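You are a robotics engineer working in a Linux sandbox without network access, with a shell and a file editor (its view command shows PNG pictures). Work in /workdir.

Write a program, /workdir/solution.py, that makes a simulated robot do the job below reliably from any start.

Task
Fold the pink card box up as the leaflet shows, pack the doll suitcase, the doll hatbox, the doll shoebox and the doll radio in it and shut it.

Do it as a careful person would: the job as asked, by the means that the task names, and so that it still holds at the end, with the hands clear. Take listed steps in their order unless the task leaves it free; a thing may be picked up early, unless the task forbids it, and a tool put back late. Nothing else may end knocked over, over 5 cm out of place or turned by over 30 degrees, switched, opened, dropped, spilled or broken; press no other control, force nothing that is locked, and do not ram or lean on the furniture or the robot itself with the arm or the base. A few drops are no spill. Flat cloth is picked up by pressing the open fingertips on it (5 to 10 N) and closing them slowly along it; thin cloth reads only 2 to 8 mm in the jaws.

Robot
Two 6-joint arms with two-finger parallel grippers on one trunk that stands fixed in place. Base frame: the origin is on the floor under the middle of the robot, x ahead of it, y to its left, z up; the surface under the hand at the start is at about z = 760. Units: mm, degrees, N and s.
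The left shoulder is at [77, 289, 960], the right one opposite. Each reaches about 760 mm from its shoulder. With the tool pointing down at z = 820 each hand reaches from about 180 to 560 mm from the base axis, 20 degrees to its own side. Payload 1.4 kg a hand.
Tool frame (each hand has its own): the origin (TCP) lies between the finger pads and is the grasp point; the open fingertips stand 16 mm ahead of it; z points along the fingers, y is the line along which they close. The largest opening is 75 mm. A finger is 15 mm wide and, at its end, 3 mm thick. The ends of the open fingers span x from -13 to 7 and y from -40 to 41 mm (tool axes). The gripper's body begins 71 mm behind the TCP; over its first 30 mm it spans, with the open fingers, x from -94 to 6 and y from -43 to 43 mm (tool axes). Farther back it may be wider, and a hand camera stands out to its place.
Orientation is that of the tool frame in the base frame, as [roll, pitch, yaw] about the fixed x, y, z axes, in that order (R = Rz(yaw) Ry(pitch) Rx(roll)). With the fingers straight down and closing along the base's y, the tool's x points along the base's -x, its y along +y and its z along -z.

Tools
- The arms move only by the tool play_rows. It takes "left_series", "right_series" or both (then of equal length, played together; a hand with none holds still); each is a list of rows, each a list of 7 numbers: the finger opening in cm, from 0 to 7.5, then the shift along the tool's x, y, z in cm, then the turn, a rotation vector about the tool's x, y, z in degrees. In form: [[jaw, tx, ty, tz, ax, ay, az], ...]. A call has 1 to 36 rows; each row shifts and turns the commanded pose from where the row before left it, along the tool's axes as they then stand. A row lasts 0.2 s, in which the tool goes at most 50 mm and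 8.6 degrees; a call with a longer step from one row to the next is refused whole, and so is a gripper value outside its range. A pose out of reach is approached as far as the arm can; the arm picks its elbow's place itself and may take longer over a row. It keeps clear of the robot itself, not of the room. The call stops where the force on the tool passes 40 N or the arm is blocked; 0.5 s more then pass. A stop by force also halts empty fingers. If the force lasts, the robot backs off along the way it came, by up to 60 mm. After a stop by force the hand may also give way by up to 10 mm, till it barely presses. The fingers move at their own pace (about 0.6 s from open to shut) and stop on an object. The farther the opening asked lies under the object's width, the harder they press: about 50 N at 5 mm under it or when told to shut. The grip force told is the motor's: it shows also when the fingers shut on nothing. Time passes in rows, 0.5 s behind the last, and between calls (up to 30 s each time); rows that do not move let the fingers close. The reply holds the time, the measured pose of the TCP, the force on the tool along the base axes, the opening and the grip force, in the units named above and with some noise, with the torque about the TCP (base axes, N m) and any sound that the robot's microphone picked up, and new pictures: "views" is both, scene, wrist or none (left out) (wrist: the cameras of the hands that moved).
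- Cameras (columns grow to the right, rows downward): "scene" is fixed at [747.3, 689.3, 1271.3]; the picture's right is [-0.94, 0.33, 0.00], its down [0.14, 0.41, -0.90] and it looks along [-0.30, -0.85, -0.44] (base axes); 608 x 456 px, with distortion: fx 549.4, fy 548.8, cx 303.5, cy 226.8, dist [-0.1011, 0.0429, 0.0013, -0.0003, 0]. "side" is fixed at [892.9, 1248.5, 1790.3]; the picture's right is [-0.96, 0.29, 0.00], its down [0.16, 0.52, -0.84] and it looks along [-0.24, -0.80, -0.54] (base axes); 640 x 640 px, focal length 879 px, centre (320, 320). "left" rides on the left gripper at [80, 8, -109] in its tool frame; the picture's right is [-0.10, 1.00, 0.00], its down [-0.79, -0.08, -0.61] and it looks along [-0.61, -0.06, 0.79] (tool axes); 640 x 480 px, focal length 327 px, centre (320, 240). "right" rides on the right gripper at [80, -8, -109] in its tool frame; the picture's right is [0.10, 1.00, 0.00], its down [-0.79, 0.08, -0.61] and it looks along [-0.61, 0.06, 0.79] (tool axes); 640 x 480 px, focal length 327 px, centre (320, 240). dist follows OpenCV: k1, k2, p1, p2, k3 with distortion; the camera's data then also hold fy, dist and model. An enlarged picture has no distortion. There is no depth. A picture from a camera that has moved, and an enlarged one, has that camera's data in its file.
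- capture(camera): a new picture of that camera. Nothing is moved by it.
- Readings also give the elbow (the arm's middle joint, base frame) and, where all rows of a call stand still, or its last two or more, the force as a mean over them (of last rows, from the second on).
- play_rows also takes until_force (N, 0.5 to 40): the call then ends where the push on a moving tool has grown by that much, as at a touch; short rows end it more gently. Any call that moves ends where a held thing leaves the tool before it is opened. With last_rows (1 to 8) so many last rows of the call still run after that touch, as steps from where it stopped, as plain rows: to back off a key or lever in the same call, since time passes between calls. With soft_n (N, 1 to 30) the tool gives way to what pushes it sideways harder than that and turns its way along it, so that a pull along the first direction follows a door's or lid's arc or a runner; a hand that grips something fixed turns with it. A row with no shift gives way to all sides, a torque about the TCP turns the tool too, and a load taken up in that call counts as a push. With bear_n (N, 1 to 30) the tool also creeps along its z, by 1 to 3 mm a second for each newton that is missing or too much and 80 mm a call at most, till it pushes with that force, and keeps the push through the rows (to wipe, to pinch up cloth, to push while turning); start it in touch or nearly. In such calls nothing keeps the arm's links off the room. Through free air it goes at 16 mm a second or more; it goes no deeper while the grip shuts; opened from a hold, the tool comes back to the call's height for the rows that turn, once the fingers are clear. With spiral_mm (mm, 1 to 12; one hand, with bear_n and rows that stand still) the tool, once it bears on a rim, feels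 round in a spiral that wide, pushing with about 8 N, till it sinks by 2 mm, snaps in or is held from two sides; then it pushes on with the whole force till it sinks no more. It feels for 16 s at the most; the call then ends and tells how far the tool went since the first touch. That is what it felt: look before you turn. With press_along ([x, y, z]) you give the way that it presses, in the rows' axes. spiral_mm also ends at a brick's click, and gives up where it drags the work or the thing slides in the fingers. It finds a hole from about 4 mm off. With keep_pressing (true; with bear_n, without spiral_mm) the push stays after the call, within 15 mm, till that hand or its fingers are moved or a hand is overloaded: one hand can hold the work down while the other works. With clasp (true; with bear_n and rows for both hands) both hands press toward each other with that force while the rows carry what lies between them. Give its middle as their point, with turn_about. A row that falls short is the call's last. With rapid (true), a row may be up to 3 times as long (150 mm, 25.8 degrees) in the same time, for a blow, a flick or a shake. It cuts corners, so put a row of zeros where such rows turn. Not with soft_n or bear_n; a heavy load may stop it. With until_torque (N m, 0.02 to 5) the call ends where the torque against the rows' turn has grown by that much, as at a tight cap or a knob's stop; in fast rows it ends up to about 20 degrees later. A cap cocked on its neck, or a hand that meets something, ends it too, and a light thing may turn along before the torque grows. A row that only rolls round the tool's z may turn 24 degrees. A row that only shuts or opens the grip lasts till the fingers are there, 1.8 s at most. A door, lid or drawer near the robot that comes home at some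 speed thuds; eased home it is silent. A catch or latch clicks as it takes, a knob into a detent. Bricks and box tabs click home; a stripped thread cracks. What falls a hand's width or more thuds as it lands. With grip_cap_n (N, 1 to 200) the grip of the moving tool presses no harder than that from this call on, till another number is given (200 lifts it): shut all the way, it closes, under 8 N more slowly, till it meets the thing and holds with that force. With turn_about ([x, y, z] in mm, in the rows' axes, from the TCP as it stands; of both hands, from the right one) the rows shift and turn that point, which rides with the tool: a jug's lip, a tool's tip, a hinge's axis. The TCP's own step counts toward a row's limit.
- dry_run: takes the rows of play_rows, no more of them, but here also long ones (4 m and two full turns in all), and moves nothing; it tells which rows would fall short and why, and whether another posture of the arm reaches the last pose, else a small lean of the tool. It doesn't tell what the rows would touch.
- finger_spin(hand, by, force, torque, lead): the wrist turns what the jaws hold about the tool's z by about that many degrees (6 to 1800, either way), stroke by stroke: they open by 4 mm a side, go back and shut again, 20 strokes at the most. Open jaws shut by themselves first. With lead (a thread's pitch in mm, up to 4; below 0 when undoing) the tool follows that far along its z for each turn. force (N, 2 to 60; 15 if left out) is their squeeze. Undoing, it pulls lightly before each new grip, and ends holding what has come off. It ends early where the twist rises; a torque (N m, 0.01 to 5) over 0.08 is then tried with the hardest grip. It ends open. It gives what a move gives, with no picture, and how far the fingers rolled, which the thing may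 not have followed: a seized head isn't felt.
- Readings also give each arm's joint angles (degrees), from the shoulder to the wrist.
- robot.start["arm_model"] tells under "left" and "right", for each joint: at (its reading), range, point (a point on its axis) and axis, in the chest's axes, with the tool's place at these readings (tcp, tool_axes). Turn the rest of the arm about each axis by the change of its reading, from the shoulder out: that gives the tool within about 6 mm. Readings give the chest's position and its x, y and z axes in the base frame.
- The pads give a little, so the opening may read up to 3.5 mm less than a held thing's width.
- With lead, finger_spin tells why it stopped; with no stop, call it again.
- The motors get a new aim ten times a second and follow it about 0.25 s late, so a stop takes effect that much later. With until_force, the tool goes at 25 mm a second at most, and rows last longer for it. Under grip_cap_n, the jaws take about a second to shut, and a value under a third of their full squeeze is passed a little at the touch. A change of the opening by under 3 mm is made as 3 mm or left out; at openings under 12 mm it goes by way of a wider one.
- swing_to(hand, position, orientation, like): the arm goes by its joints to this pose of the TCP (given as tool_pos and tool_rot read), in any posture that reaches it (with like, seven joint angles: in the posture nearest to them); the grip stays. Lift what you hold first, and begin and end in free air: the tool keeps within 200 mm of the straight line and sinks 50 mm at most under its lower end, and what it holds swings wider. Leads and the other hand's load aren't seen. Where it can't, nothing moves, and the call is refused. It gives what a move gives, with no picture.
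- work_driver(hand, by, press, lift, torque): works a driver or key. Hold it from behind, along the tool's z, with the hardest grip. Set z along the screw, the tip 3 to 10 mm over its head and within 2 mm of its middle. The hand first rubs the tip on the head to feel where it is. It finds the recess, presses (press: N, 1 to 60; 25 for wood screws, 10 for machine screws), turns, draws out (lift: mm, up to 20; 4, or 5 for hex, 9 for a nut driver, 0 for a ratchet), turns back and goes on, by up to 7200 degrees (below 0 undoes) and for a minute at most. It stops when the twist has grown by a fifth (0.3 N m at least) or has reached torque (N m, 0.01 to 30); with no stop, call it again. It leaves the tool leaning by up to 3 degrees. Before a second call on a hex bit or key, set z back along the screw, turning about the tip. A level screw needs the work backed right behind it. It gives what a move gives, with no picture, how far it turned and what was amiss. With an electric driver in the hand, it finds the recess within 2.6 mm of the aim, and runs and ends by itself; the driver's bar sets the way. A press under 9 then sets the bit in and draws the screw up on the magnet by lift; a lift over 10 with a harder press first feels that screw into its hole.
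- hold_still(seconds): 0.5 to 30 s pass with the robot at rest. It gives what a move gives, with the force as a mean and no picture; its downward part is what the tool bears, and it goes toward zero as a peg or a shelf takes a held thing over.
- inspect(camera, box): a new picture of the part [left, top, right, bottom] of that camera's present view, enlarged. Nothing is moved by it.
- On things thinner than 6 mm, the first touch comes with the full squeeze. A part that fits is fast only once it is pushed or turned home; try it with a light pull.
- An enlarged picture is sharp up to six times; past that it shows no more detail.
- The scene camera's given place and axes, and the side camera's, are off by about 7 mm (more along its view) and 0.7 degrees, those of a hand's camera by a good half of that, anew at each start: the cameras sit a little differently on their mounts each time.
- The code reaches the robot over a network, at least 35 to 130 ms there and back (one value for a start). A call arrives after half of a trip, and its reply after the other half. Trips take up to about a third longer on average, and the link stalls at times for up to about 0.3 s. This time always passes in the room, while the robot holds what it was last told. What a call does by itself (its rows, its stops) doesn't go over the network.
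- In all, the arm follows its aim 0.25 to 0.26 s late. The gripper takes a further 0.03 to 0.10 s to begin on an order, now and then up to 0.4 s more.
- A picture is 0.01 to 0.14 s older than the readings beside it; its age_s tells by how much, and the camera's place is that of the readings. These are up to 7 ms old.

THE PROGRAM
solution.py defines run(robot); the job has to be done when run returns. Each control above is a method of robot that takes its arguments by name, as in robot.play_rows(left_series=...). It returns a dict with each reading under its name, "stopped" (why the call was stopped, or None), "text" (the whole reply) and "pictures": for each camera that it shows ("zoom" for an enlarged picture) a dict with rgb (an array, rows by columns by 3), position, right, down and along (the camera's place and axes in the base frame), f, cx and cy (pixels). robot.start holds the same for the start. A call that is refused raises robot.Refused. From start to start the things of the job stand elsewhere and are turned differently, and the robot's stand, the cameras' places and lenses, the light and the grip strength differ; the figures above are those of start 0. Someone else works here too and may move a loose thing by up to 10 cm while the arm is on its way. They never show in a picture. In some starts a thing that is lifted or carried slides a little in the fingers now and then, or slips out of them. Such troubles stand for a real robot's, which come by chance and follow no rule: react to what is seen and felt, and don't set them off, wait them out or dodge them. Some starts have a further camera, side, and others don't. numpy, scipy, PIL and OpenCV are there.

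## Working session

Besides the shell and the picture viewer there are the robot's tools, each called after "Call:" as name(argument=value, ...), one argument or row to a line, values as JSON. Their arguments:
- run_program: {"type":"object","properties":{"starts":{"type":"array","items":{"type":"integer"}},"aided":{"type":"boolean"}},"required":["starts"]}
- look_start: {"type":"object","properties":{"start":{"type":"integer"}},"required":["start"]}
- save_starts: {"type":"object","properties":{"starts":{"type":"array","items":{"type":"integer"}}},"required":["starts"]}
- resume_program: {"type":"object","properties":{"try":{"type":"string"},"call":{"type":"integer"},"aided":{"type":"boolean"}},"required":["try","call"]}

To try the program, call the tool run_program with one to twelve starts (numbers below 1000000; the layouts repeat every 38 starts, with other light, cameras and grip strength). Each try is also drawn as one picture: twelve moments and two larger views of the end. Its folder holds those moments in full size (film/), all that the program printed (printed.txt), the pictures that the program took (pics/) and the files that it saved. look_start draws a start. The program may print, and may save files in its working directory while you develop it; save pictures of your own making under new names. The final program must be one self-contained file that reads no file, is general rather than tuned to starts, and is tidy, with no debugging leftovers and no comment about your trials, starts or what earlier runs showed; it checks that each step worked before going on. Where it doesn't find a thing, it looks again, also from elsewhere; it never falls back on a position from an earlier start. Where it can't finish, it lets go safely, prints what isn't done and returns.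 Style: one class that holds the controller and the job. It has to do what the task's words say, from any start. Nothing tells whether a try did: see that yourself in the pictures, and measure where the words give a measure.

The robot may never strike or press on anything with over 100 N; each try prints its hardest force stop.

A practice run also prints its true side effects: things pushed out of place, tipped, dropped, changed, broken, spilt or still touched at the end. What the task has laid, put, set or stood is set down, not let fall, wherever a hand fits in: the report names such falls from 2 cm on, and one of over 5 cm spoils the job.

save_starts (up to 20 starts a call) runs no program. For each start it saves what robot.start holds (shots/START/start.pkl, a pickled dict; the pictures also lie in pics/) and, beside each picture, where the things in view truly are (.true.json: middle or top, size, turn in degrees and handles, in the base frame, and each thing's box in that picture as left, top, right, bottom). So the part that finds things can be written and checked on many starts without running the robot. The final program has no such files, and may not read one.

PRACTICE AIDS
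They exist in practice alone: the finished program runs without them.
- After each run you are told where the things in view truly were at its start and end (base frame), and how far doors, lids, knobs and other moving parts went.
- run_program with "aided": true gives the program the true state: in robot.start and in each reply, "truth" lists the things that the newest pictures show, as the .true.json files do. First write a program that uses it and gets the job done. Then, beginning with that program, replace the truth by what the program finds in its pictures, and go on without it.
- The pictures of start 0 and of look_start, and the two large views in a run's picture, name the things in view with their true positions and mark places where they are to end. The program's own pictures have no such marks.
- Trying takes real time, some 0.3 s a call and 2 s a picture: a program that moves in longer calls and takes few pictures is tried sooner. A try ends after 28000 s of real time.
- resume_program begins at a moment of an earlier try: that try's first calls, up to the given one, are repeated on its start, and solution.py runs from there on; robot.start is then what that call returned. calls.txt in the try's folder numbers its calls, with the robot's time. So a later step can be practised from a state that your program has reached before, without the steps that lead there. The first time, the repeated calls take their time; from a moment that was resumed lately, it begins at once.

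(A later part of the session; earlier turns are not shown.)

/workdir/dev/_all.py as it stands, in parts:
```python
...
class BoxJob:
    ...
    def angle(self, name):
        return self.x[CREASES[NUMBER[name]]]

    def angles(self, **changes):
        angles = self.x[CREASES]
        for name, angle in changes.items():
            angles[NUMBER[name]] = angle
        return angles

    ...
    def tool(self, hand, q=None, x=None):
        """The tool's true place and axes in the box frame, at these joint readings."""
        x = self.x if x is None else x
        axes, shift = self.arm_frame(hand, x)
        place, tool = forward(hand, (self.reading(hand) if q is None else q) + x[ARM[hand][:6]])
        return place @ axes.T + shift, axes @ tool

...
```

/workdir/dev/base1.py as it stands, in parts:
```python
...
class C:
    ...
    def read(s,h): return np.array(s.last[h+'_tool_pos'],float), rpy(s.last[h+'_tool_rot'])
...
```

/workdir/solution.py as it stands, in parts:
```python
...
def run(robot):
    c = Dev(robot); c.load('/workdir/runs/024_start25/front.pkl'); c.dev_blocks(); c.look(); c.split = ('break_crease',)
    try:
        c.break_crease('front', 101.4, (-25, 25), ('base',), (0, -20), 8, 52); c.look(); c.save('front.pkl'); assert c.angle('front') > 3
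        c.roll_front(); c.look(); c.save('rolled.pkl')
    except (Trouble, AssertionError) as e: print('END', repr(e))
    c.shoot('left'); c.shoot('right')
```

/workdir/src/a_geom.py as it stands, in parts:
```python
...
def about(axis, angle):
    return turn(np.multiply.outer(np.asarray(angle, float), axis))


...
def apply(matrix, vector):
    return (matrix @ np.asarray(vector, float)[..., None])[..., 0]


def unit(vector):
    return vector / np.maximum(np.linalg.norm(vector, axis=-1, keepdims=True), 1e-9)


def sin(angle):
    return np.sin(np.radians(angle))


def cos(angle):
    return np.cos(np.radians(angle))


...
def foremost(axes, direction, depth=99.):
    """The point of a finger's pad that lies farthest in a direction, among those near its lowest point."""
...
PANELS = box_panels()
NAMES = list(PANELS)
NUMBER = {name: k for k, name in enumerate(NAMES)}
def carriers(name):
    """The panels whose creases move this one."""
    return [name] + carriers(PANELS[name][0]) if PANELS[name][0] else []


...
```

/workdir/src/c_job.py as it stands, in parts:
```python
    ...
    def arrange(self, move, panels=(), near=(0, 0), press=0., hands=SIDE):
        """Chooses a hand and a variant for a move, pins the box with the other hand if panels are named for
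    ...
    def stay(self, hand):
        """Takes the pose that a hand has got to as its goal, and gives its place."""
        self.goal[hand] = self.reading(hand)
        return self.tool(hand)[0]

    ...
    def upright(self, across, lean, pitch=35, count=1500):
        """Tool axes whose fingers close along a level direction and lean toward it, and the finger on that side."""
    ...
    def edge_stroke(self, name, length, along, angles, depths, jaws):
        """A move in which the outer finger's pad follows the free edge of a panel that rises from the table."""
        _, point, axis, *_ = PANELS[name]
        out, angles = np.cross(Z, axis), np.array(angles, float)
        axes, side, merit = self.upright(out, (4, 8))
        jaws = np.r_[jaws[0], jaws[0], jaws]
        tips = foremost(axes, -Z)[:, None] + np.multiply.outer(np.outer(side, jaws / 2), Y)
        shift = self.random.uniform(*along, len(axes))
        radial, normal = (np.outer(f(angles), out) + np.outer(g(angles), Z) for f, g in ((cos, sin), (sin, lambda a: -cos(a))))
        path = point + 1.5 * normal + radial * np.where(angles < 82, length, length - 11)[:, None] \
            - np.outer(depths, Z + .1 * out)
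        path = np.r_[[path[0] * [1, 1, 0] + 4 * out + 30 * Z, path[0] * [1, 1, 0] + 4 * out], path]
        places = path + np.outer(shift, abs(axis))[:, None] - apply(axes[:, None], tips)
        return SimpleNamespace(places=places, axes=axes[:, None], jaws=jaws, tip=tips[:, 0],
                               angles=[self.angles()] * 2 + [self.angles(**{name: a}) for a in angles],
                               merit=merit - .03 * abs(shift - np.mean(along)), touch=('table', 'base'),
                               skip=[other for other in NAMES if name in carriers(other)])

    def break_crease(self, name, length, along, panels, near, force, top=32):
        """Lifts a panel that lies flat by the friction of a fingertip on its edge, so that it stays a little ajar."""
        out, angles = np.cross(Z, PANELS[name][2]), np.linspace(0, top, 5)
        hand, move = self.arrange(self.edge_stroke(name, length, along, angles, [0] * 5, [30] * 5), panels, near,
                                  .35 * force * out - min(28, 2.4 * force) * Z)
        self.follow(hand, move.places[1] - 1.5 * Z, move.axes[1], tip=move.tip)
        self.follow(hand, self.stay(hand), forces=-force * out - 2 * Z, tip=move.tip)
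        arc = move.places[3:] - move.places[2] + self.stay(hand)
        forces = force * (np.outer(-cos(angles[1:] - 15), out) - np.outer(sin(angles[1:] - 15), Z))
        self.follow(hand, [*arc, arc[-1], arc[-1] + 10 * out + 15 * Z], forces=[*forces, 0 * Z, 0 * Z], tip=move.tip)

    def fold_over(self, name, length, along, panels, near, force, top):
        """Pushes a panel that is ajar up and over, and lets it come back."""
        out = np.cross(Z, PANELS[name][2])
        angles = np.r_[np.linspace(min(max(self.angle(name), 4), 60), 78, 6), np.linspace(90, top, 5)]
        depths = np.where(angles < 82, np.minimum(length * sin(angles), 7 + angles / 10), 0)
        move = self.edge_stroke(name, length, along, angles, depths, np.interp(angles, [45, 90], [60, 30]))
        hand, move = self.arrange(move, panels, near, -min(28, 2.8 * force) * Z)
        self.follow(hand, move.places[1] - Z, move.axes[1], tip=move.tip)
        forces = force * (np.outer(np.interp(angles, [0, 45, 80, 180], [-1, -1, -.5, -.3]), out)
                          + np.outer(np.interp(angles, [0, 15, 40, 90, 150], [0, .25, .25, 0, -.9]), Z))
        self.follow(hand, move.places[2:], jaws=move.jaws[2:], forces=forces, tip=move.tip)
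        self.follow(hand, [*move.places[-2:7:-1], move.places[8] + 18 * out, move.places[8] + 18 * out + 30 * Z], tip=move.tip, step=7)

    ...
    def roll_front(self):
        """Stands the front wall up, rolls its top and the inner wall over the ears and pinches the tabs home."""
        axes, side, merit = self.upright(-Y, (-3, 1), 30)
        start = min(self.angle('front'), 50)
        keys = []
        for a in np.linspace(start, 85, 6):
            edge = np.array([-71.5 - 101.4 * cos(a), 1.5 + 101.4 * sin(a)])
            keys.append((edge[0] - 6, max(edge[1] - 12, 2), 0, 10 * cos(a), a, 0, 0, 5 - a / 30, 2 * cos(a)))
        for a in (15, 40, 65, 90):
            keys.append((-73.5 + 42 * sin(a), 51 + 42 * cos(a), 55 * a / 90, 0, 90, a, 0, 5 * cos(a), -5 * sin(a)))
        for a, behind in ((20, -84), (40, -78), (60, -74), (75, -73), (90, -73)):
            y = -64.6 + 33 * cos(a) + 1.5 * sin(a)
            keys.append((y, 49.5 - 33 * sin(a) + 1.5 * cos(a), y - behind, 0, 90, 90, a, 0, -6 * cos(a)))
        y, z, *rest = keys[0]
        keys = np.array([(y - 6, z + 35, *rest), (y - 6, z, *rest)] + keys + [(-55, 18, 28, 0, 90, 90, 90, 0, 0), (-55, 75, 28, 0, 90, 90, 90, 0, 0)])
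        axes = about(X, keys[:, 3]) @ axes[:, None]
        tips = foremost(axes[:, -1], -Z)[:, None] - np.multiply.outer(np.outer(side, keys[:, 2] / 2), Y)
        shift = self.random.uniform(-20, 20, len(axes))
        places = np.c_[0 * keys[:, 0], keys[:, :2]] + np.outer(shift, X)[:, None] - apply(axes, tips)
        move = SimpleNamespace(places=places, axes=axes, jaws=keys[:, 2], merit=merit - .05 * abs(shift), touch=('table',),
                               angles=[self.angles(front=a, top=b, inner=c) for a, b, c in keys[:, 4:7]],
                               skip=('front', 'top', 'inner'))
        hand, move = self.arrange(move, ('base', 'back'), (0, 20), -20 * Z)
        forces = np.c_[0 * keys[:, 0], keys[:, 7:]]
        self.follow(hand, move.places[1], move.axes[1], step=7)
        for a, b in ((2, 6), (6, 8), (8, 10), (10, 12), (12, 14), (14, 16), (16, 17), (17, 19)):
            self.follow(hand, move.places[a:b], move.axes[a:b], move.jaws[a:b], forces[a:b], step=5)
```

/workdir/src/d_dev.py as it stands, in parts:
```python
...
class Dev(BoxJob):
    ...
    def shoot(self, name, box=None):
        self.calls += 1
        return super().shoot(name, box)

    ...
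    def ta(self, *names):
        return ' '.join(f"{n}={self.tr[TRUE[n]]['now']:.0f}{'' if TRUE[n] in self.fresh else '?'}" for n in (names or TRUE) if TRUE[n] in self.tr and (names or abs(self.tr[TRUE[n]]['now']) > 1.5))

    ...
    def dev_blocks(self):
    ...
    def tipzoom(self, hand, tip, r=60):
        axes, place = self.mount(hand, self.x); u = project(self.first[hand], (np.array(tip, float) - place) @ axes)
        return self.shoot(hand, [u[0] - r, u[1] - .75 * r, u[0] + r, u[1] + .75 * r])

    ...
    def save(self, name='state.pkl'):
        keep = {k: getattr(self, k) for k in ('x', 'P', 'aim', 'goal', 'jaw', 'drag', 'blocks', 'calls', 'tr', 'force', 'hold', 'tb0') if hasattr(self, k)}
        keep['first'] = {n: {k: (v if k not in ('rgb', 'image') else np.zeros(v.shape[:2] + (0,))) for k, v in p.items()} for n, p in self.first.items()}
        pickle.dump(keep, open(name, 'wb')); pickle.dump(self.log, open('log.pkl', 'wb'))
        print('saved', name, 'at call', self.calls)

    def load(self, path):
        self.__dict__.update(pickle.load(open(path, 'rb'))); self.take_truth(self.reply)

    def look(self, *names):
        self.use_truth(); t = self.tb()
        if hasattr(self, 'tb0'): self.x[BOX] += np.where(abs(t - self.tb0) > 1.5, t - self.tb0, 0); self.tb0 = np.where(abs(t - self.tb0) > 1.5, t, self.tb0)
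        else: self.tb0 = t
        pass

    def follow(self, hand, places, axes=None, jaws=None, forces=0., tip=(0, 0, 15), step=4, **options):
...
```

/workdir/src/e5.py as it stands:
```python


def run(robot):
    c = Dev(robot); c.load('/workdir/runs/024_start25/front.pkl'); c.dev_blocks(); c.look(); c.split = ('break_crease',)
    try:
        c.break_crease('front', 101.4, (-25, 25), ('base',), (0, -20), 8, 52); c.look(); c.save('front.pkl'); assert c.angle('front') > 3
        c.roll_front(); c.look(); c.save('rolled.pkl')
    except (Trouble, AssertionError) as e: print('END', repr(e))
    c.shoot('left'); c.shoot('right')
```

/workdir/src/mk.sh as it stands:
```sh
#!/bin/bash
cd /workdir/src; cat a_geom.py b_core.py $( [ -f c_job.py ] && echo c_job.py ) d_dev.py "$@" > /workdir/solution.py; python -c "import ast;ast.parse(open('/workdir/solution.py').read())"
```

Call:
resume_program(
  try="024_start25",
  call=91,
  aided=true,
)

```text
start 25: the program ran to its end; ended at 300 s after 12 calls; force stops 0; side effects: gift is still touched; picture: runs/025_start25/film.png
truly, at the start (base frame, mm): pink card box middle [397.0, -119.0, 761.0], turned -125.0 degrees; doll suitcase middle [655.0, 205.0, 773.0], turned 163.0 degrees; pink card box inside top [399.0, -120.0, 763.0], turned -125.0 degrees; doll hatbox middle [569.0, 235.0, 773.0], turned 159.0 degrees; doll shoebox middle [624.0, 125.0, 773.0], turned 152.0 degrees; doll radio middle [539.0, 158.0, 772.0], turned 165.0 degrees; pink card box inner wall middle [275.0, -32.0, 761.0], turned to 0.0 degrees (shut 90.0, open 0.0); pink card box wall top middle [297.0, -48.0, 761.0], turned to -0.0 degrees (shut 90.0, open 0.0); pink card box front wall middle [319.0, -64.0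, 761.0], turned to -0.0 degrees (shut 90.0, open 0.0); pink card box right front ear middle [248.0, -161.0, 761.0], turned to -0.0 degrees (shut 90.0, open 0.0); pink card box right side middle [328.0, -217.0, 761.0], turned to 0.0 degrees (shut 90.0, open 0.0); pink card box left front ear middle [387.0, 36.0, 761.0], turned to -0.0 degrees (shut 90.0, open 0.0); pink card box left side middle [467.0, -20.0, 761.0], turned to 0.0 degrees (shut 90.0, open 0.0); pink card box back wall middle [476.0, -174.0, 761.0], turned to -0.0 degrees (shut 90.0, open 0.0); pink card box right back ear middle [406.0, -272.0, 761.0], turned to 0.0 degrees (shut 90.0, open 0.0); small white tray middle [597.0, 180.0, 765.0], turned 159.0 degrees
truly, at the end (base frame, mm): pink card box middle [398.0, -118.0, 761.0], turned -125.0 degrees; doll suitcase middle [655.0, 205.0, 773.0], turned 163.0 degrees; pink card box inside top [399.0, -119.0, 763.0], turned -125.0 degrees; doll hatbox middle [569.0, 235.0, 773.0], turned 159.0 degrees; doll shoebox middle [624.0, 125.0, 773.0], turned 152.0 degrees; doll radio middle [539.0, 158.0, 772.0], turned 165.0 degrees; pink card box back wall middle [476.0, -173.0, 761.0], turned to 0.0 degrees (shut 90.0, open 0.0); pink card box right side middle [337.0, -204.0, 784.0], turned to 69.4 degrees (shut 90.0, open 0.0); pink card box wall top middle [297.0, -48.0, 762.0], turned to -0.6 degrees (shut 90.0, open 0.0); pink card box front wall middle [319.0, -63.0, 762.0], turned to 1.1 degrees (shut 90.0, open 0.0); pink card box inner wall middle [275.0, -32.0, 763.0], turned to -0.4 degrees (shut 90.0, open 0.0); pink card box left front ear middle [383.0, -10.0, 795.0], turned to 77.2 degrees (shut 90.0, open 0.0); pink card box left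 side middle [459.0, -31.0, 784.0], turned to 66.2 degrees (shut 90.0, open 0.0); pink card box right front ear middle [294.0, -140.0, 794.0], turned to 81.3 degrees (shut 90.0, open 0.0); pink card box right back ear middle [415.0, -259.0, 784.0], turned to -1.2 degrees (shut 90.0, open 0.0); pink card box left back ear middle [537.0, -86.0, 783.0], turned to -0.8 degrees (shut 90.0, open 0.0)
truly, parts that move: pink card box inner wall turns from 90 (shut) to 0 (open) degrees: 0 at the start, -0.4 to 11.1 on the way, -0.4 at the end; pink card box wall top turns from 90 (shut) to 0 (open) degrees: -0 at the start, -0.6 to 12.3 on the way, -0.6 at the end; pink card box front wall turns from 90 (shut) to 0 (open) degrees: -0 at the start, -0 to 13.2 on the way, 1.1 at the end; pink card box right front ear turns from 90 (shut) to 0 (open) degrees: -0 at the start, -1.2 to 159.4 on the way, 81.3 at the end; pink card box right side turns from 90 (shut) to 0 (open) degrees: 0 at the start, 0 to 83.1 on the way, 69.4 at the end; pink card box left front ear turns from 90 (shut) to 0 (open) degrees: -0 at the start, -5.6 to 149.7 on the way, 77.2 at the end; pink card box left side turns from 90 (shut) to 0 (open) degrees: 0 at the start, 0 to 137.7 on the way, 66.2 at the end; pink card box back wall turns from 90 (shut) to 0 (open) degrees: -0 at the start, -0 to -0 on the way, 0 at the end
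   arranged left q [ 44.4  31.9 116.4  25.6  77.8 100.1] lean 11 at [ -15.8 -163.1   17.2] hold (array([ 6.5, 10.4,  3. ]), 11) 9s
 94 l break_crease tip [ -17.1 -176.7    0.4] err [0.9 0.2 1.9] F [-0.6 -0.4  2.6] w 30.1 sideR=69 sideL=66 earR=81 earL=77 box [ 398. -118. -125.] t=288/206
 95 l break_crease tip [ -19.6 -169.3    0.9] err [-2.4  7.4  0.5] F [ 0.1 -8.6  1.5] w 30.8 sideR=69 sideL=66 earR=81 earL=77  t=289/209
 96   key 0 tip [ -19.1 -165.7   23.6] err [ 0.5  1.4 -0.1] F [-1.  -8.3 -0.3] w 30.8 front=6 top=6 inner=6 sideR=69 sideL=66 earR=81 earL=77  t=291/214
 97   key 1 tip [ -19.5 -157.8   43.2] err [ 0.   1.9 -2.3] F [ 0.8 -7.  -0.2] w 30.8 front=13 top=12 inner=11 sideR=69 sideL=66 earR=81 earL=77  t=293/220
 98   key 2 tip [-23.8 -95.1  73.9] err [-4.2 52.5  8.8] F [ 0.6 -0.8  0.1] w 30.1 sideR=69 sideL=66 earR=81 earL=77  t=295/224
 99   key 3 tip [-27.6 -89.6  81.6] err [-8.  42.   0.2] F [ 0.6 -1.2  0.3] w 30.1 sideR=69 sideL=66 earR=81 earL=77  t=297/229
100   key 4 tip [ -20.6 -128.6   78.3] err [-1.   2.9 -3.1] F [-0.6  1.3 -0.4] w 30.1 sideR=69 sideL=66 earR=81 earL=77  t=298/232
101   key 5 tip [ -18.5 -141.4   94.7] err [ 1.1  0.1 -1.6] F [-1.   2.5 -0.5] w 30.1 sideR=69 sideL=66 earR=81 earL=77  t=300/236
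saved front.pkl at call 101
END AssertionError()
```

```bash
cd /workdir/src; sed -i "s/c.break_crease('front', 101.4, (-25, 25), ('base',), (0, -20), 8, 52)/c.break_crease('top', 53.4, (-25, 25), ('base',), (0, -20), 13, 50)/; s/assert c.angle('front') > 3/assert c.angle('front') * 2 + c.angle('top') + c.angle('inner') > 6/" e5.py; python - <<'E'
s=open('/workdir/src/c_job.py').read()
s=s.replace("start = min(self.angle('front'), 50)","start = min(self.angle('front') + .5 * (self.angle('top') + self.angle('inner')), 50)")
s=s.replace("touch=('table', 'base'),\n                               skip=[other","touch=('table', PANELS[name][0], 'base'),\n                               skip=[other")
open('/workdir/src/c_job.py','w').write(s)
E
./mk.sh e5.py
```

```text
(no output)
```

Call:
resume_program(
  try="024_start25",
  call=91,
  aided=true,
)

```text
start 25: the program ran to its end; ended at 298 s after 12 calls; force stops 0; side effects: gift is still touched; picture: runs/026_start25/film.png
truly, at the start (base frame, mm): pink card box middle [397.0, -119.0, 761.0], turned -125.0 degrees; doll suitcase middle [655.0, 205.0, 773.0], turned 163.0 degrees; pink card box inside top [399.0, -120.0, 763.0], turned -125.0 degrees; doll hatbox middle [569.0, 235.0, 773.0], turned 159.0 degrees; doll shoebox middle [624.0, 125.0, 773.0], turned 152.0 degrees; doll radio middle [539.0, 158.0, 772.0], turned 165.0 degrees; pink card box inner wall middle [275.0, -32.0, 761.0], turned to 0.0 degrees (shut 90.0, open 0.0); pink card box wall top middle [297.0, -48.0, 761.0], turned to -0.0 degrees (shut 90.0, open 0.0); pink card box front wall middle [319.0, -64.0, 761.0], turned to -0.0 degrees (shut 90.0, open 0.0); pink card box right front ear middle [248.0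, -161.0, 761.0], turned to -0.0 degrees (shut 90.0, open 0.0); pink card box right side middle [328.0, -217.0, 761.0], turned to 0.0 degrees (shut 90.0, open 0.0); pink card box left front ear middle [387.0, 36.0, 761.0], turned to -0.0 degrees (shut 90.0, open 0.0); pink card box left side middle [467.0, -20.0, 761.0], turned to 0.0 degrees (shut 90.0, open 0.0); pink card box back wall middle [476.0, -174.0, 761.0], turned to -0.0 degrees (shut 90.0, open 0.0); pink card box right back ear middle [406.0, -272.0, 761.0], turned to 0.0 degrees (shut 90.0, open 0.0); small white tray middle [597.0, 180.0, 765.0], turned 159.0 degrees
truly, at the end (base frame, mm): pink card box middle [398.0, -118.0, 761.0], turned -125.0 degrees; doll suitcase middle [655.0, 205.0, 773.0], turned 163.0 degrees; pink card box inside top [399.0, -119.0, 763.0], turned -125.0 degrees; doll hatbox middle [569.0, 235.0, 773.0], turned 159.0 degrees; doll shoebox middle [624.0, 125.0, 773.0], turned 152.0 degrees; doll radio middle [539.0, 158.0, 772.0], turned 165.0 degrees; pink card box inner wall middle [275.0, -32.0, 762.0], turned to 0.0 degrees (shut 90.0, open 0.0); pink card box wall top middle [297.0, -48.0, 762.0], turned to -0.1 degrees (shut 90.0, open 0.0); pink card box back wall middle [476.0, -174.0, 761.0], turned to 0.0 degrees (shut 90.0, open 0.0); pink card box front wall middle [320.0, -63.0, 762.0], turned to 0.1 degrees (shut 90.0, open 0.0); pink card box right side middle [338.0, -204.0, 784.0], turned to 69.4 degrees (shut 90.0, open 0.0); pink card box left front ear middle [383.0, -10.0, 795.0], turned to 77.2 degrees (shut 90.0, open 0.0); pink card box left side middle [459.0, -32.0, 784.0], turned to 66.2 degrees (shut 90.0, open 0.0); pink card box right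 front ear middle [294.0, -140.0, 794.0], turned to 81.3 degrees (shut 90.0, open 0.0); pink card box right back ear middle [415.0, -259.0, 784.0], turned to -1.2 degrees (shut 90.0, open 0.0); pink card box left back ear middle [537.0, -86.0, 783.0], turned to -0.8 degrees (shut 90.0, open 0.0)
truly, parts that move: pink card box inner wall turns from 90 (shut) to 0 (open) degrees: 0 at the start, -0.4 to 10.7 on the way, 0 at the end; pink card box wall top turns from 90 (shut) to 0 (open) degrees: -0 at the start, -0.3 to 11.4 on the way, -0.1 at the end; pink card box front wall turns from 90 (shut) to 0 (open) degrees: -0 at the start, -0 to 7 on the way, 0.1 at the end; pink card box right front ear turns from 90 (shut) to 0 (open) degrees: -0 at the start, -0 to 81.3 on the way, 81.3 at the end; pink card box right side turns from 90 (shut) to 0 (open) degrees: 0 at the start, 0 to 69.4 on the way, 69.4 at the end; pink card box left front ear turns from 90 (shut) to 0 (open) degrees: -0 at the start, -0 to 77.2 on the way, 77.2 at the end; pink card box left side turns from 90 (shut) to 0 (open) degrees: 0 at the start, 0 to 66.2 on the way, 66.2 at the end; pink card box back wall turns from 90 (shut) to 0 (open) degrees: -0 at the start, -0 to -0 on the way, 0 at the end
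   arranged left q [ 44.4  31.9 116.4  25.6  77.8 100.1] lean 11 at [ -15.8 -163.1   17.2] hold (array([ 6.5, 10.4,  3. ]), 11) 10s
 94 l break_crease tip [ -16.6 -177.1    0. ] err [ 1.4 -0.2  1.5] F [-1.5 -2.4  3.7] w 30.1 sideR=69 sideL=66 earR=81 earL=77 box [ 398. -118. -125.] t=288/27
 95 l break_crease tip [ -19.3 -167.     1.8] err [-2.6 10.1  1.8] F [-0.8 -9.8 -0.3] w 31.1 sideR=69 sideL=66 earR=81 earL=77  t=290/30
 96   key 0 tip [ -19.5 -165.4   14. ] err [-0.3  0.7  0.6] F [ -1.6 -15.4   0.3] w 31.3 front=3 top=4 inner=4 sideR=69 sideL=66 earR=81 earL=77  t=291/33
 97   key 1 tip [ -19.6 -164.5   21.1] err [-0.4 -1.9 -3.4] F [  0.2 -13.6   1.1] w 31.1 front=4 top=8 inner=7 sideR=69 sideL=66 earR=81 earL=77  t=292/36
 98   key 2 tip [ -19.7 -162.9   26.5] err [-0.4 -6.  -8.2] F [  1.4 -11.7   0.7] w 31.1 front=5 top=10 inner=9 sideR=69 sideL=66 earR=81 earL=77  t=294/39
 99   key 3 tip [ -20.4 -161.5   30.9] err [ -1.1 -12.4 -12.3] F [  0.5 -13.3   3.7] w 31.0 front=7 top=11 inner=11 sideR=69 sideL=66 earR=81 earL=77  t=295/42
100   key 4 tip [ -17.8 -156.9   37. ] err [ 1.5 -7.8 -6.3] F [ 0.3  0.7 -0.5] w 30.1 sideR=69 sideL=66 earR=81 earL=77  t=296/46
101   key 5 tip [ -16.7 -160.4   56.9] err [ 2.5 -1.3 -1.4] F [ 0.5  1.8 -0.2] w 30.1 sideR=69 sideL=66 earR=81 earL=77  t=298/49
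saved front.pkl at call 101
END AssertionError()
```

```bash
cd /workdir/src; sed -i "s/(0, -20), 13, 50)/(0, -20), 13, 58)/; s/c.split = ('break_crease',)/c.split = ()/" e5.py; python - <<'E'
s=open('/workdir/src/c_job.py').read()
s=s.replace("forces = force * (np.outer(-cos(angles[1:] - 15), out) - np.outer(sin(angles[1:] - 15), Z))","slopes = .8 * angles[1:] - 20\n        forces = force * (np.outer(-cos(slopes), out) - np.outer(sin(slopes), Z))")
s=s.replace('''        self.follow(hand, [*arc, arc[-1], arc[-1] + 10 * out + 15 * Z], forces=[*forces, 0 * Z, 0 * Z], tip=move.tip)
''','''        self.follow(hand, arc, forces=forces, tip=move.tip)
        self.follow(hand, self.stay(hand) + np.outer([0, 1], 10 * out + 15 * Z), tip=move.tip, step=9)
''')
open('/workdir/src/c_job.py','w').write(s)
E
./mk.sh e5.py
```

```text
(no output)
```

Call:
resume_program(
  try="024_start25",
  call=91,
  aided=true,
)

```text
start 25: the program ran to its end; ended at 296 s after 8 calls; force stops 0; side effects: gift is still touched; picture: runs/027_start25/film.png
truly, at the start (base frame, mm): pink card box middle [397.0, -119.0, 761.0], turned -125.0 degrees; doll suitcase middle [655.0, 205.0, 773.0], turned 163.0 degrees; pink card box inside top [399.0, -120.0, 763.0], turned -125.0 degrees; doll hatbox middle [569.0, 235.0, 773.0], turned 159.0 degrees; doll shoebox middle [624.0, 125.0, 773.0], turned 152.0 degrees; doll radio middle [539.0, 158.0, 772.0], turned 165.0 degrees; pink card box inner wall middle [275.0, -32.0, 761.0], turned to 0.0 degrees (shut 90.0, open 0.0); pink card box wall top middle [297.0, -48.0, 761.0], turned to -0.0 degrees (shut 90.0, open 0.0); pink card box front wall middle [319.0, -64.0, 761.0], turned to -0.0 degrees (shut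 90.0, open 0.0); pink card box right front ear middle [248.0, -161.0, 761.0], turned to -0.0 degrees (shut 90.0, open 0.0); pink card box right side middle [328.0, -217.0, 761.0], turned to 0.0 degrees (shut 90.0, open 0.0); pink card box left front ear middle [387.0, 36.0, 761.0], turned to -0.0 degrees (shut 90.0, open 0.0); pink card box left side middle [467.0, -20.0, 761.0], turned to 0.0 degrees (shut 90.0, open 0.0); pink card box back wall middle [476.0, -174.0, 761.0], turned to -0.0 degrees (shut 90.0, open 0.0); pink card box right back ear middle [406.0, -272.0, 761.0], turned to 0.0 degrees (shut 90.0, open 0.0); small white tray middle [597.0, 180.0, 765.0], turned 159.0 degrees
truly, at the end (base frame, mm): pink card box middle [398.0, -118.0, 761.0], turned -125.0 degrees; doll suitcase middle [655.0, 205.0, 773.0], turned 163.0 degrees; pink card box inside top [399.0, -119.0, 763.0], turned -125.0 degrees; doll hatbox middle [569.0, 235.0, 773.0], turned 159.0 degrees; doll shoebox middle [624.0, 125.0, 773.0], turned 152.0 degrees; doll radio middle [539.0, 158.0, 772.0], turned 165.0 degrees; pink card box back wall middle [476.0, -173.0, 761.0], turned to 0.0 degrees (shut 90.0, open 0.0); pink card box left front ear middle [383.0, -10.0, 795.0], turned to 77.2 degrees (shut 90.0, open 0.0); pink card box right side middle [337.0, -204.0, 784.0], turned to 69.4 degrees (shut 90.0, open 0.0); pink card box front wall middle [319.0, -63.0, 762.0], turned to 1.1 degrees (shut 90.0, open 0.0); pink card box left side middle [459.0, -31.0, 784.0], turned to 66.2 degrees (shut 90.0, open 0.0); pink card box right front ear middle [294.0, -140.0, 794.0], turned to 81.3 degrees (shut 90.0, open 0.0); pink card box wall top middle [297.0, -48.0, 762.0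], turned to -0.5 degrees (shut 90.0, open 0.0); pink card box right back ear middle [415.0, -259.0, 784.0], turned to -1.2 degrees (shut 90.0, open 0.0); pink card box inner wall middle [275.0, -32.0, 762.0], turned to -0.6 degrees (shut 90.0, open 0.0); pink card box left back ear middle [537.0, -86.0, 783.0], turned to -0.8 degrees (shut 90.0, open 0.0)
truly, parts that move: pink card box inner wall turns from 90 (shut) to 0 (open) degrees: 0 at the start, -0.6 to 0.1 on the way, -0.6 at the end; pink card box wall top turns from 90 (shut) to 0 (open) degrees: -0 at the start, -0.5 to -0 on the way, -0.5 at the end; pink card box front wall turns from 90 (shut) to 0 (open) degrees: -0 at the start, -0 to 1.1 on the way, 1.1 at the end; pink card box right front ear turns from 90 (shut) to 0 (open) degrees: -0 at the start, -0 to 81.3 on the way, 81.3 at the end; pink card box right side turns from 90 (shut) to 0 (open) degrees: 0 at the start, 0 to 69.4 on the way, 69.4 at the end; pink card box left front ear turns from 90 (shut) to 0 (open) degrees: -0 at the start, -0 to 77.2 on the way, 77.2 at the end; pink card box left side turns from 90 (shut) to 0 (open) degrees: 0 at the start, 0 to 66.2 on the way, 66.2 at the end; pink card box back wall turns from 90 (shut) to 0 (open) degrees: -0 at the start, -0 to -0 on the way, 0 at the end
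   arranged left q [ 44.4  31.9 116.4  25.6  77.8 100.1] lean 11 at [ -15.8 -163.1   17.2] hold (array([ 6.5, 10.4,  3. ]), 11) 9s
 94 l break_crease tip [ -16.3 -177.     0.2] err [ 1.7 -0.1  1.7] F [-1.  -1.5  3. ] w 30.1 sideR=69 sideL=66 earR=81 earL=77 box [ 398. -118. -125.] t=289/22
 95 l break_crease tip [ -18.9 -167.     2. ] err [-2.7 10.   1.8] F [ -1.  -12.3   0.2] w 31.1 sideR=69 sideL=66 earR=81 earL=77  t=290/25
 96 l break_crease tip [-29.6 -60.7  68. ] err [-10.7  82.4  20. ] F [-0.8 -2.9  0.3] w 30.1 sideR=69 sideL=66 earR=81 earL=77  t=294/31
 97 l break_crease tip [-29.6 -71.2  80.5] err [-0.  -0.5 -2.5] F [-0.   1.8 -0.2] w 30.1 sideR=69 sideL=66 earR=81 earL=77  t=296/35
saved front.pkl at call 97
END AssertionError()
```

```bash
cd /workdir/src; python - <<'E'
s=open('/workdir/src/c_job.py').read()
s=s.replace("    def fold_over(",'''    def side_stroke(self, name, spot, out, angles, jaw=75.):
        """A move in which the outer finger's pad rides on the flank of a panel that rises from the table."""
        axes, side, merit = self.upright(out, (6, 9), 12)
        tip = foremost(axes, -Z) + np.outer(side * jaw / 2, Y)
        states = [self.angles(**{name: a}) for a in angles]
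        path = [turns[NUMBER[name]] @ [*spot, 0] + shifts[NUMBER[name]] for turns, shifts in map(panel_frames, states)]
        path = np.array([path[0] + 5 * out + 30 * Z, path[0] + 5 * out, *path])
        return SimpleNamespace(places=path - apply(axes, tip)[:, None], axes=axes[:, None], jaws=[jaw] * len(path), tip=tip,
                               angles=[self.angles()] * 2 + states, merit=merit, touch=('table',),
                               skip=[other for other in NAMES if name in carriers(other)])

    def lift_by_flank(self, name, spot, out, panels, near, force, top):
        hand, move = self.arrange(self.side_stroke(name, spot, out, np.linspace(0, top, 6)), panels, near,
                                  .35 * force * out - 26 * Z)
        self.follow(hand, move.places[1] - 1.5 * Z, move.axes[1], tip=move.tip)
        self.follow(hand, self.stay(hand), forces=-force * out - 3 * Z, tip=move.tip)
        arc = move.places[2:] - move.places[2] + self.stay(hand)
        self.follow(hand, arc[1:], forces=-force * out + 3 * unit(np.diff(arc, axis=0)), tip=move.tip, step=6)
        self.follow(hand, self.stay(hand) + np.outer([0, 1], 15 * out), tip=move.tip, step=9)

    def fold_over(''')
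open('/workdir/src/c_job.py','w').write(s)
E
cat > e5.py <<'E'


def run(robot):
    c = Dev(robot); c.load('/workdir/runs/024_start25/front.pkl'); c.dev_blocks(); c.look(); c.split = ('lift_by_flank',)
    try:
        c.lift_by_flank('front', (-90.9, -165), about(Z, -10) @ -X, ('base',), (0, -40), 7, 60); c.look(); c.save('front.pkl'); assert c.angle('front') > 3
        c.roll_front(); c.look(); c.save('rolled.pkl')
    except (Trouble, AssertionError) as e: print('END', repr(e))
    c.shoot('left'); c.shoot('right')
E
./mk.sh e5.py; python -c "
import numpy as np
from scipy.spatial.transform import Rotation as R
print(R.from_euler('z',-10,degrees=True).apply([-1,0,0]))"
```

```text
[-0.98480775  0.17364818  0.        ]
```

Call:
resume_program(
  try="024_start25",
  call=91,
  aided=true,
)

```text
start 25: the program ran to its end; ended at 303 s after 13 calls; force stops 0; side effects: gift is still touched; picture: runs/028_start25/film.png
truly, at the start (base frame, mm): pink card box middle [397.0, -119.0, 761.0], turned -125.0 degrees; doll suitcase middle [655.0, 205.0, 773.0], turned 163.0 degrees; pink card box inside top [399.0, -120.0, 763.0], turned -125.0 degrees; doll hatbox middle [569.0, 235.0, 773.0], turned 159.0 degrees; doll shoebox middle [624.0, 125.0, 773.0], turned 152.0 degrees; doll radio middle [539.0, 158.0, 772.0], turned 165.0 degrees; pink card box inner wall middle [275.0, -32.0, 761.0], turned to 0.0 degrees (shut 90.0, open 0.0); pink card box wall top middle [297.0, -48.0, 761.0], turned to -0.0 degrees (shut 90.0, open 0.0); pink card box front wall middle [319.0, -64.0, 761.0], turned to -0.0 degrees (shut 90.0, open 0.0); pink card box right front ear middle [248.0, -161.0, 761.0], turned to -0.0 degrees (shut 90.0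, open 0.0); pink card box right side middle [328.0, -217.0, 761.0], turned to 0.0 degrees (shut 90.0, open 0.0); pink card box left front ear middle [387.0, 36.0, 761.0], turned to -0.0 degrees (shut 90.0, open 0.0); pink card box left side middle [467.0, -20.0, 761.0], turned to 0.0 degrees (shut 90.0, open 0.0); pink card box back wall middle [476.0, -174.0, 761.0], turned to -0.0 degrees (shut 90.0, open 0.0); pink card box right back ear middle [406.0, -272.0, 761.0], turned to 0.0 degrees (shut 90.0, open 0.0); small white tray middle [597.0, 180.0, 765.0], turned 159.0 degrees
truly, at the end (base frame, mm): pink card box middle [398.0, -118.0, 761.0], turned -125.0 degrees; doll suitcase middle [655.0, 205.0, 773.0], turned 163.0 degrees; pink card box inside top [399.0, -119.0, 763.0], turned -125.0 degrees; doll hatbox middle [569.0, 235.0, 773.0], turned 159.0 degrees; doll shoebox middle [624.0, 125.0, 773.0], turned 152.0 degrees; doll radio middle [539.0, 158.0, 772.0], turned 165.0 degrees; pink card box back wall middle [476.0, -173.0, 761.0], turned to 0.0 degrees (shut 90.0, open 0.0); pink card box right side middle [338.0, -204.0, 784.0], turned to 69.4 degrees (shut 90.0, open 0.0); pink card box left front ear middle [383.0, -10.0, 795.0], turned to 77.2 degrees (shut 90.0, open 0.0); pink card box front wall middle [319.0, -63.0, 762.0], turned to 0.0 degrees (shut 90.0, open 0.0); pink card box left side middle [459.0, -31.0, 784.0], turned to 66.2 degrees (shut 90.0, open 0.0); pink card box right front ear middle [294.0, -140.0, 794.0], turned to 81.3 degrees (shut 90.0, open 0.0); pink card box wall top middle [297.0, -48.0, 762.0], turned to -0.1 degrees (shut 90.0, open 0.0); pink card box right back ear middle [415.0, -259.0, 784.0], turned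 to -1.2 degrees (shut 90.0, open 0.0); pink card box inner wall middle [275.0, -32.0, 762.0], turned to 0.1 degrees (shut 90.0, open 0.0); pink card box left back ear middle [537.0, -86.0, 783.0], turned to -0.8 degrees (shut 90.0, open 0.0)
truly, parts that move: pink card box inner wall turns from 90 (shut) to 0 (open) degrees: 0 at the start, -0.4 to 0.1 on the way, 0.1 at the end; pink card box wall top turns from 90 (shut) to 0 (open) degrees: -0 at the start, -0.3 to -0 on the way, -0.1 at the end; pink card box front wall turns from 90 (shut) to 0 (open) degrees: -0 at the start, -0 to 0.4 on the way, 0 at the end; pink card box right front ear turns from 90 (shut) to 0 (open) degrees: -0 at the start, -0 to 81.3 on the way, 81.3 at the end; pink card box right side turns from 90 (shut) to 0 (open) degrees: 0 at the start, 0 to 69.4 on the way, 69.4 at the end; pink card box left front ear turns from 90 (shut) to 0 (open) degrees: -0 at the start, -0 to 77.2 on the way, 77.2 at the end; pink card box left side turns from 90 (shut) to 0 (open) degrees: 0 at the start, 0 to 66.2 on the way, 66.2 at the end; pink card box back wall turns from 90 (shut) to 0 (open) degrees: -0 at the start, -0 to -0 on the way, 0 at the end
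   arranged left q [ 44.7  32.3 110.3  26.4  79.1   1.8] lean 13 at [ -60.9 -166.7   21.6] hold (array([ 6.5, 10.4,  3. ]), 11) 15s
 94 l lift_by_flank tip [ -95.  -163.7    0.5] err [0.9 0.4 2. ] F [-0.3  0.2  1.8] w 74.5 sideR=69 sideL=66 earR=81 earL=77 box [ 398. -118. -125.] t=292/32
 95 l lift_by_flank tip [ -90.1 -164.4    0.4] err [ 4.9 -0.7 -0.1] F [-5.3  3.7  3.6] w 75.1 sideR=69 sideL=66 earR=81 earL=77  t=293/35
 96   key 0 tip [ -54.3 -162.4   25.9] err [35.7  0.3  6. ] F [-0.5  0.2 -0.5] w 74.5 sideR=69 sideL=66 earR=81 earL=77  t=295/38
 97   key 1 tip [ -52.4 -151.1   47.2] err [37.6  5.9  8.7] F [ 0.6  0.  -1.2] w 74.5 sideR=69 sideL=66 earR=81 earL=77  t=296/41
 98   key 2 tip [ -51.2 -137.7   64.8] err [38.8  9.7  9.2] F [ 0.5 -1.5  0.2] w 74.5 sideR=69 sideL=66 earR=81 earL=77  t=298/44
 99   key 3 tip [ -50.5 -122.8   80.4] err [39.6 11.8 10. ] F [ 0.2 -3.3 -0.6] w 74.5 sideR=69 sideL=66 earR=81 earL=77  t=299/48
100   key 4 tip [ -48.9 -104.9   92.2] err [41.2 14.1 10.1] F [-0.2 -3.8 -0.4] w 74.5 sideR=69 sideL=66 earR=81 earL=77  t=300/51
101   key 0 tip [ -46.8 -105.3   92.7] err [ 2.1 -0.4  0.5] F [ 0.1 -2.6  0.6] w 74.5 sideR=69 sideL=66 earR=81 earL=77  t=302/54
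102   key 1 tip [ -62.8 -102.4   92.7] err [ 0.8 -0.1  0.6] F [-0.1 -2.5 -0.3] w 74.5 sideR=69 sideL=66 earR=81 earL=77  t=302/56
saved front.pkl at call 102
END AssertionError()
```

```bash
cd /workdir/src; cat > e5.py <<'E'


def run(robot):
    c = Dev(robot); c.load('/workdir/runs/024_start25/front.pkl'); c.dev_blocks(); c.look()
    out = about(Z, 2) @ -X; force = 9
    hand, move = c.arrange(c.side_stroke('front', (-91.2, -162), out, [0, 2, 5, 10, 16, 24, 32, 42]), ('base',), (0, -40), .35 * force * out - 26 * Z)
    print(move.axes[0], move.tip)
    c.follow(hand, move.places[1] - 1.5 * Z, move.axes[1], tip=move.tip)
    c.follow(hand, c.stay(hand), forces=-force * out - 3 * Z, tip=move.tip)
    arc = move.places[2:] - move.places[2] + c.stay(hand)
    c.tipzoom(hand, move.tip, 40)
    for i, p in enumerate(arc[1:]):
        c.follow(hand, p, forces=-force * out + min(2, i) * Z, tip=move.tip, step=6)
        if i in (1, 3): c.tipzoom(hand, move.tip, 40)
        if c.tool(hand)[0][0] > p[0] + 12: break
    c.save()
E
./mk.sh e5.py; sed -i "s/n in (names or TRUE) if TRUE\[n\] in self.tr and (names or abs(self.tr\[TRUE\[n\]\]\['now'\]) > 1.5))/n in (names or TRUE) if TRUE[n] in self.tr and (names or self.changed(n)))\n\n    def changed(self, n):\n        d = self.__dict__.setdefault('shown', {}); a = self.tr[TRUE[n]]['now']\n        if abs(a - d.get(n, 0)) < .9: return False\n        d[n] = a; return True/" d_dev.py; ./mk.sh e5.py
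```

```text
(no output)
```

Call:
resume_program(
  try="024_start25",
  call=91,
  aided=true,
)

```text
start 25: the program ran to its end; ended at 295 s after 8 calls; force stops 0; side effects: gift is still touched; picture: runs/029_start25/film.png
truly, at the start (base frame, mm): pink card box middle [397.0, -119.0, 761.0], turned -125.0 degrees; doll suitcase middle [655.0, 205.0, 773.0], turned 163.0 degrees; pink card box inside top [399.0, -120.0, 763.0], turned -125.0 degrees; doll hatbox middle [569.0, 235.0, 773.0], turned 159.0 degrees; doll shoebox middle [624.0, 125.0, 773.0], turned 152.0 degrees; doll radio middle [539.0, 158.0, 772.0], turned 165.0 degrees; pink card box inner wall middle [275.0, -32.0, 761.0], turned to 0.0 degrees (shut 90.0, open 0.0); pink card box wall top middle [297.0, -48.0, 761.0], turned to -0.0 degrees (shut 90.0, open 0.0); pink card box front wall middle [319.0, -64.0, 761.0], turned to -0.0 degrees (shut 90.0, open 0.0); pink card box right front ear middle [248.0, -161.0, 761.0], turned to -0.0 degrees (shut 90.0, open 0.0); pink card box right side middle [328.0, -217.0, 761.0], turned to 0.0 degrees (shut 90.0, open 0.0); pink card box left front ear middle [387.0, 36.0, 761.0], turned to -0.0 degrees (shut 90.0, open 0.0); pink card box left side middle [467.0, -20.0, 761.0], turned to 0.0 degrees (shut 90.0, open 0.0); pink card box back wall middle [476.0, -174.0, 761.0], turned to -0.0 degrees (shut 90.0, open 0.0); pink card box right back ear middle [406.0, -272.0, 761.0], turned to 0.0 degrees (shut 90.0, open 0.0); small white tray middle [597.0, 180.0, 765.0], turned 159.0 degrees
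truly, at the end (base frame, mm): pink card box middle [398.0, -118.0, 761.0], turned -125.0 degrees; doll suitcase middle [655.0, 205.0, 773.0], turned 163.0 degrees; pink card box inside top [399.0, -119.0, 763.0], turned -125.0 degrees; doll hatbox middle [569.0, 235.0, 773.0], turned 159.0 degrees; doll shoebox middle [624.0, 125.0, 773.0], turned 152.0 degrees; doll radio middle [539.0, 158.0, 772.0], turned 165.0 degrees; pink card box inner wall middle [275.0, -33.0, 762.0], turned to -0.4 degrees (shut 90.0, open 0.0); pink card box wall top middle [297.0, -48.0, 762.0], turned to -0.3 degrees (shut 90.0, open 0.0); pink card box front wall middle [319.0, -64.0, 762.0], turned to 0.4 degrees (shut 90.0, open 0.0); pink card box back wall middle [476.0, -173.0, 761.0], turned to 0.0 degrees (shut 90.0, open 0.0); pink card box right side middle [338.0, -204.0, 784.0], turned to 69.4 degrees (shut 90.0, open 0.0); pink card box left front ear middle [382.0, -10.0, 795.0], turned to 77.2 degrees (shut 90.0, open 0.0); pink card box left side middle [459.0, -31.0, 784.0], turned to 66.2 degrees (shut 90.0, open 0.0); pink card box right front ear middle [294.0, -141.0, 794.0], turned to 81.3 degrees (shut 90.0, open 0.0); pink card box right back ear middle [415.0, -259.0, 784.0], turned to -1.2 degrees (shut 90.0, open 0.0); pink card box left back ear middle [537.0, -85.0, 783.0], turned to -0.8 degrees (shut 90.0, open 0.0)
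truly, parts that move: pink card box inner wall turns from 90 (shut) to 0 (open) degrees: 0 at the start, -0.4 to 0 on the way, -0.4 at the end; pink card box wall top turns from 90 (shut) to 0 (open) degrees: -0 at the start, -0.3 to -0 on the way, -0.3 at the end; pink card box front wall turns from 90 (shut) to 0 (open) degrees: -0 at the start, -0 to 1.5 on the way, 0.4 at the end; pink card box right front ear turns from 90 (shut) to 0 (open) degrees: -0 at the start, -0 to 81.3 on the way, 81.3 at the end; pink card box right side turns from 90 (shut) to 0 (open) degrees: 0 at the start, 0 to 69.4 on the way, 69.4 at the end; pink card box left front ear turns from 90 (shut) to 0 (open) degrees: -0 at the start, -0 to 77.2 on the way, 77.2 at the end; pink card box left side turns from 90 (shut) to 0 (open) degrees: 0 at the start, 0 to 66.2 on the way, 66.2 at the end; pink card box back wall turns from 90 (shut) to 0 (open) degrees: -0 at the start, -0 to -0 on the way, 0 at the end
   arranged left q [ 43.4  34.2 107.   28.4  80.   12.4] lean 12 at [ -61.8 -156.8   21.9] hold (array([ 6.5, 10.4,  3. ]), 11) 16s
[[ 0.1 -1.   0.1]
 [-1.  -0.   0.2]
 [-0.1 -0.2 -1. ]] [ 6.5 37.5 15.5]
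 94 l run tip [ -95.3 -161.9   -0.5] err [0.9 0.3 1. ] F [ 0.9 -0.   2.9] w 74.5 sideR=69 sideL=66 earR=81 earL=77 rearR=-1 box [ 398. -118. -125.] t=292/33
 95 l run tip [ -87.9 -163.1   -0.2] err [ 7.3 -1.2  0.3] F [-6.3 -0.5  1.3] w 75.1   t=293/36
 97 l run tip [ -87.4 -163.6    2.9] err [ 0.5 -0.4 -0.1] F [-7.  -0.6 -2.5] w 75.1 front=2  t=294/39
 98 l run tip [ -45.1 -157.1   15.2] err [42.8  5.8  7.5] F [ 0.   0.5 -1.1] w 74.5 front=0  t=295/41
saved state.pkl at call 99
```

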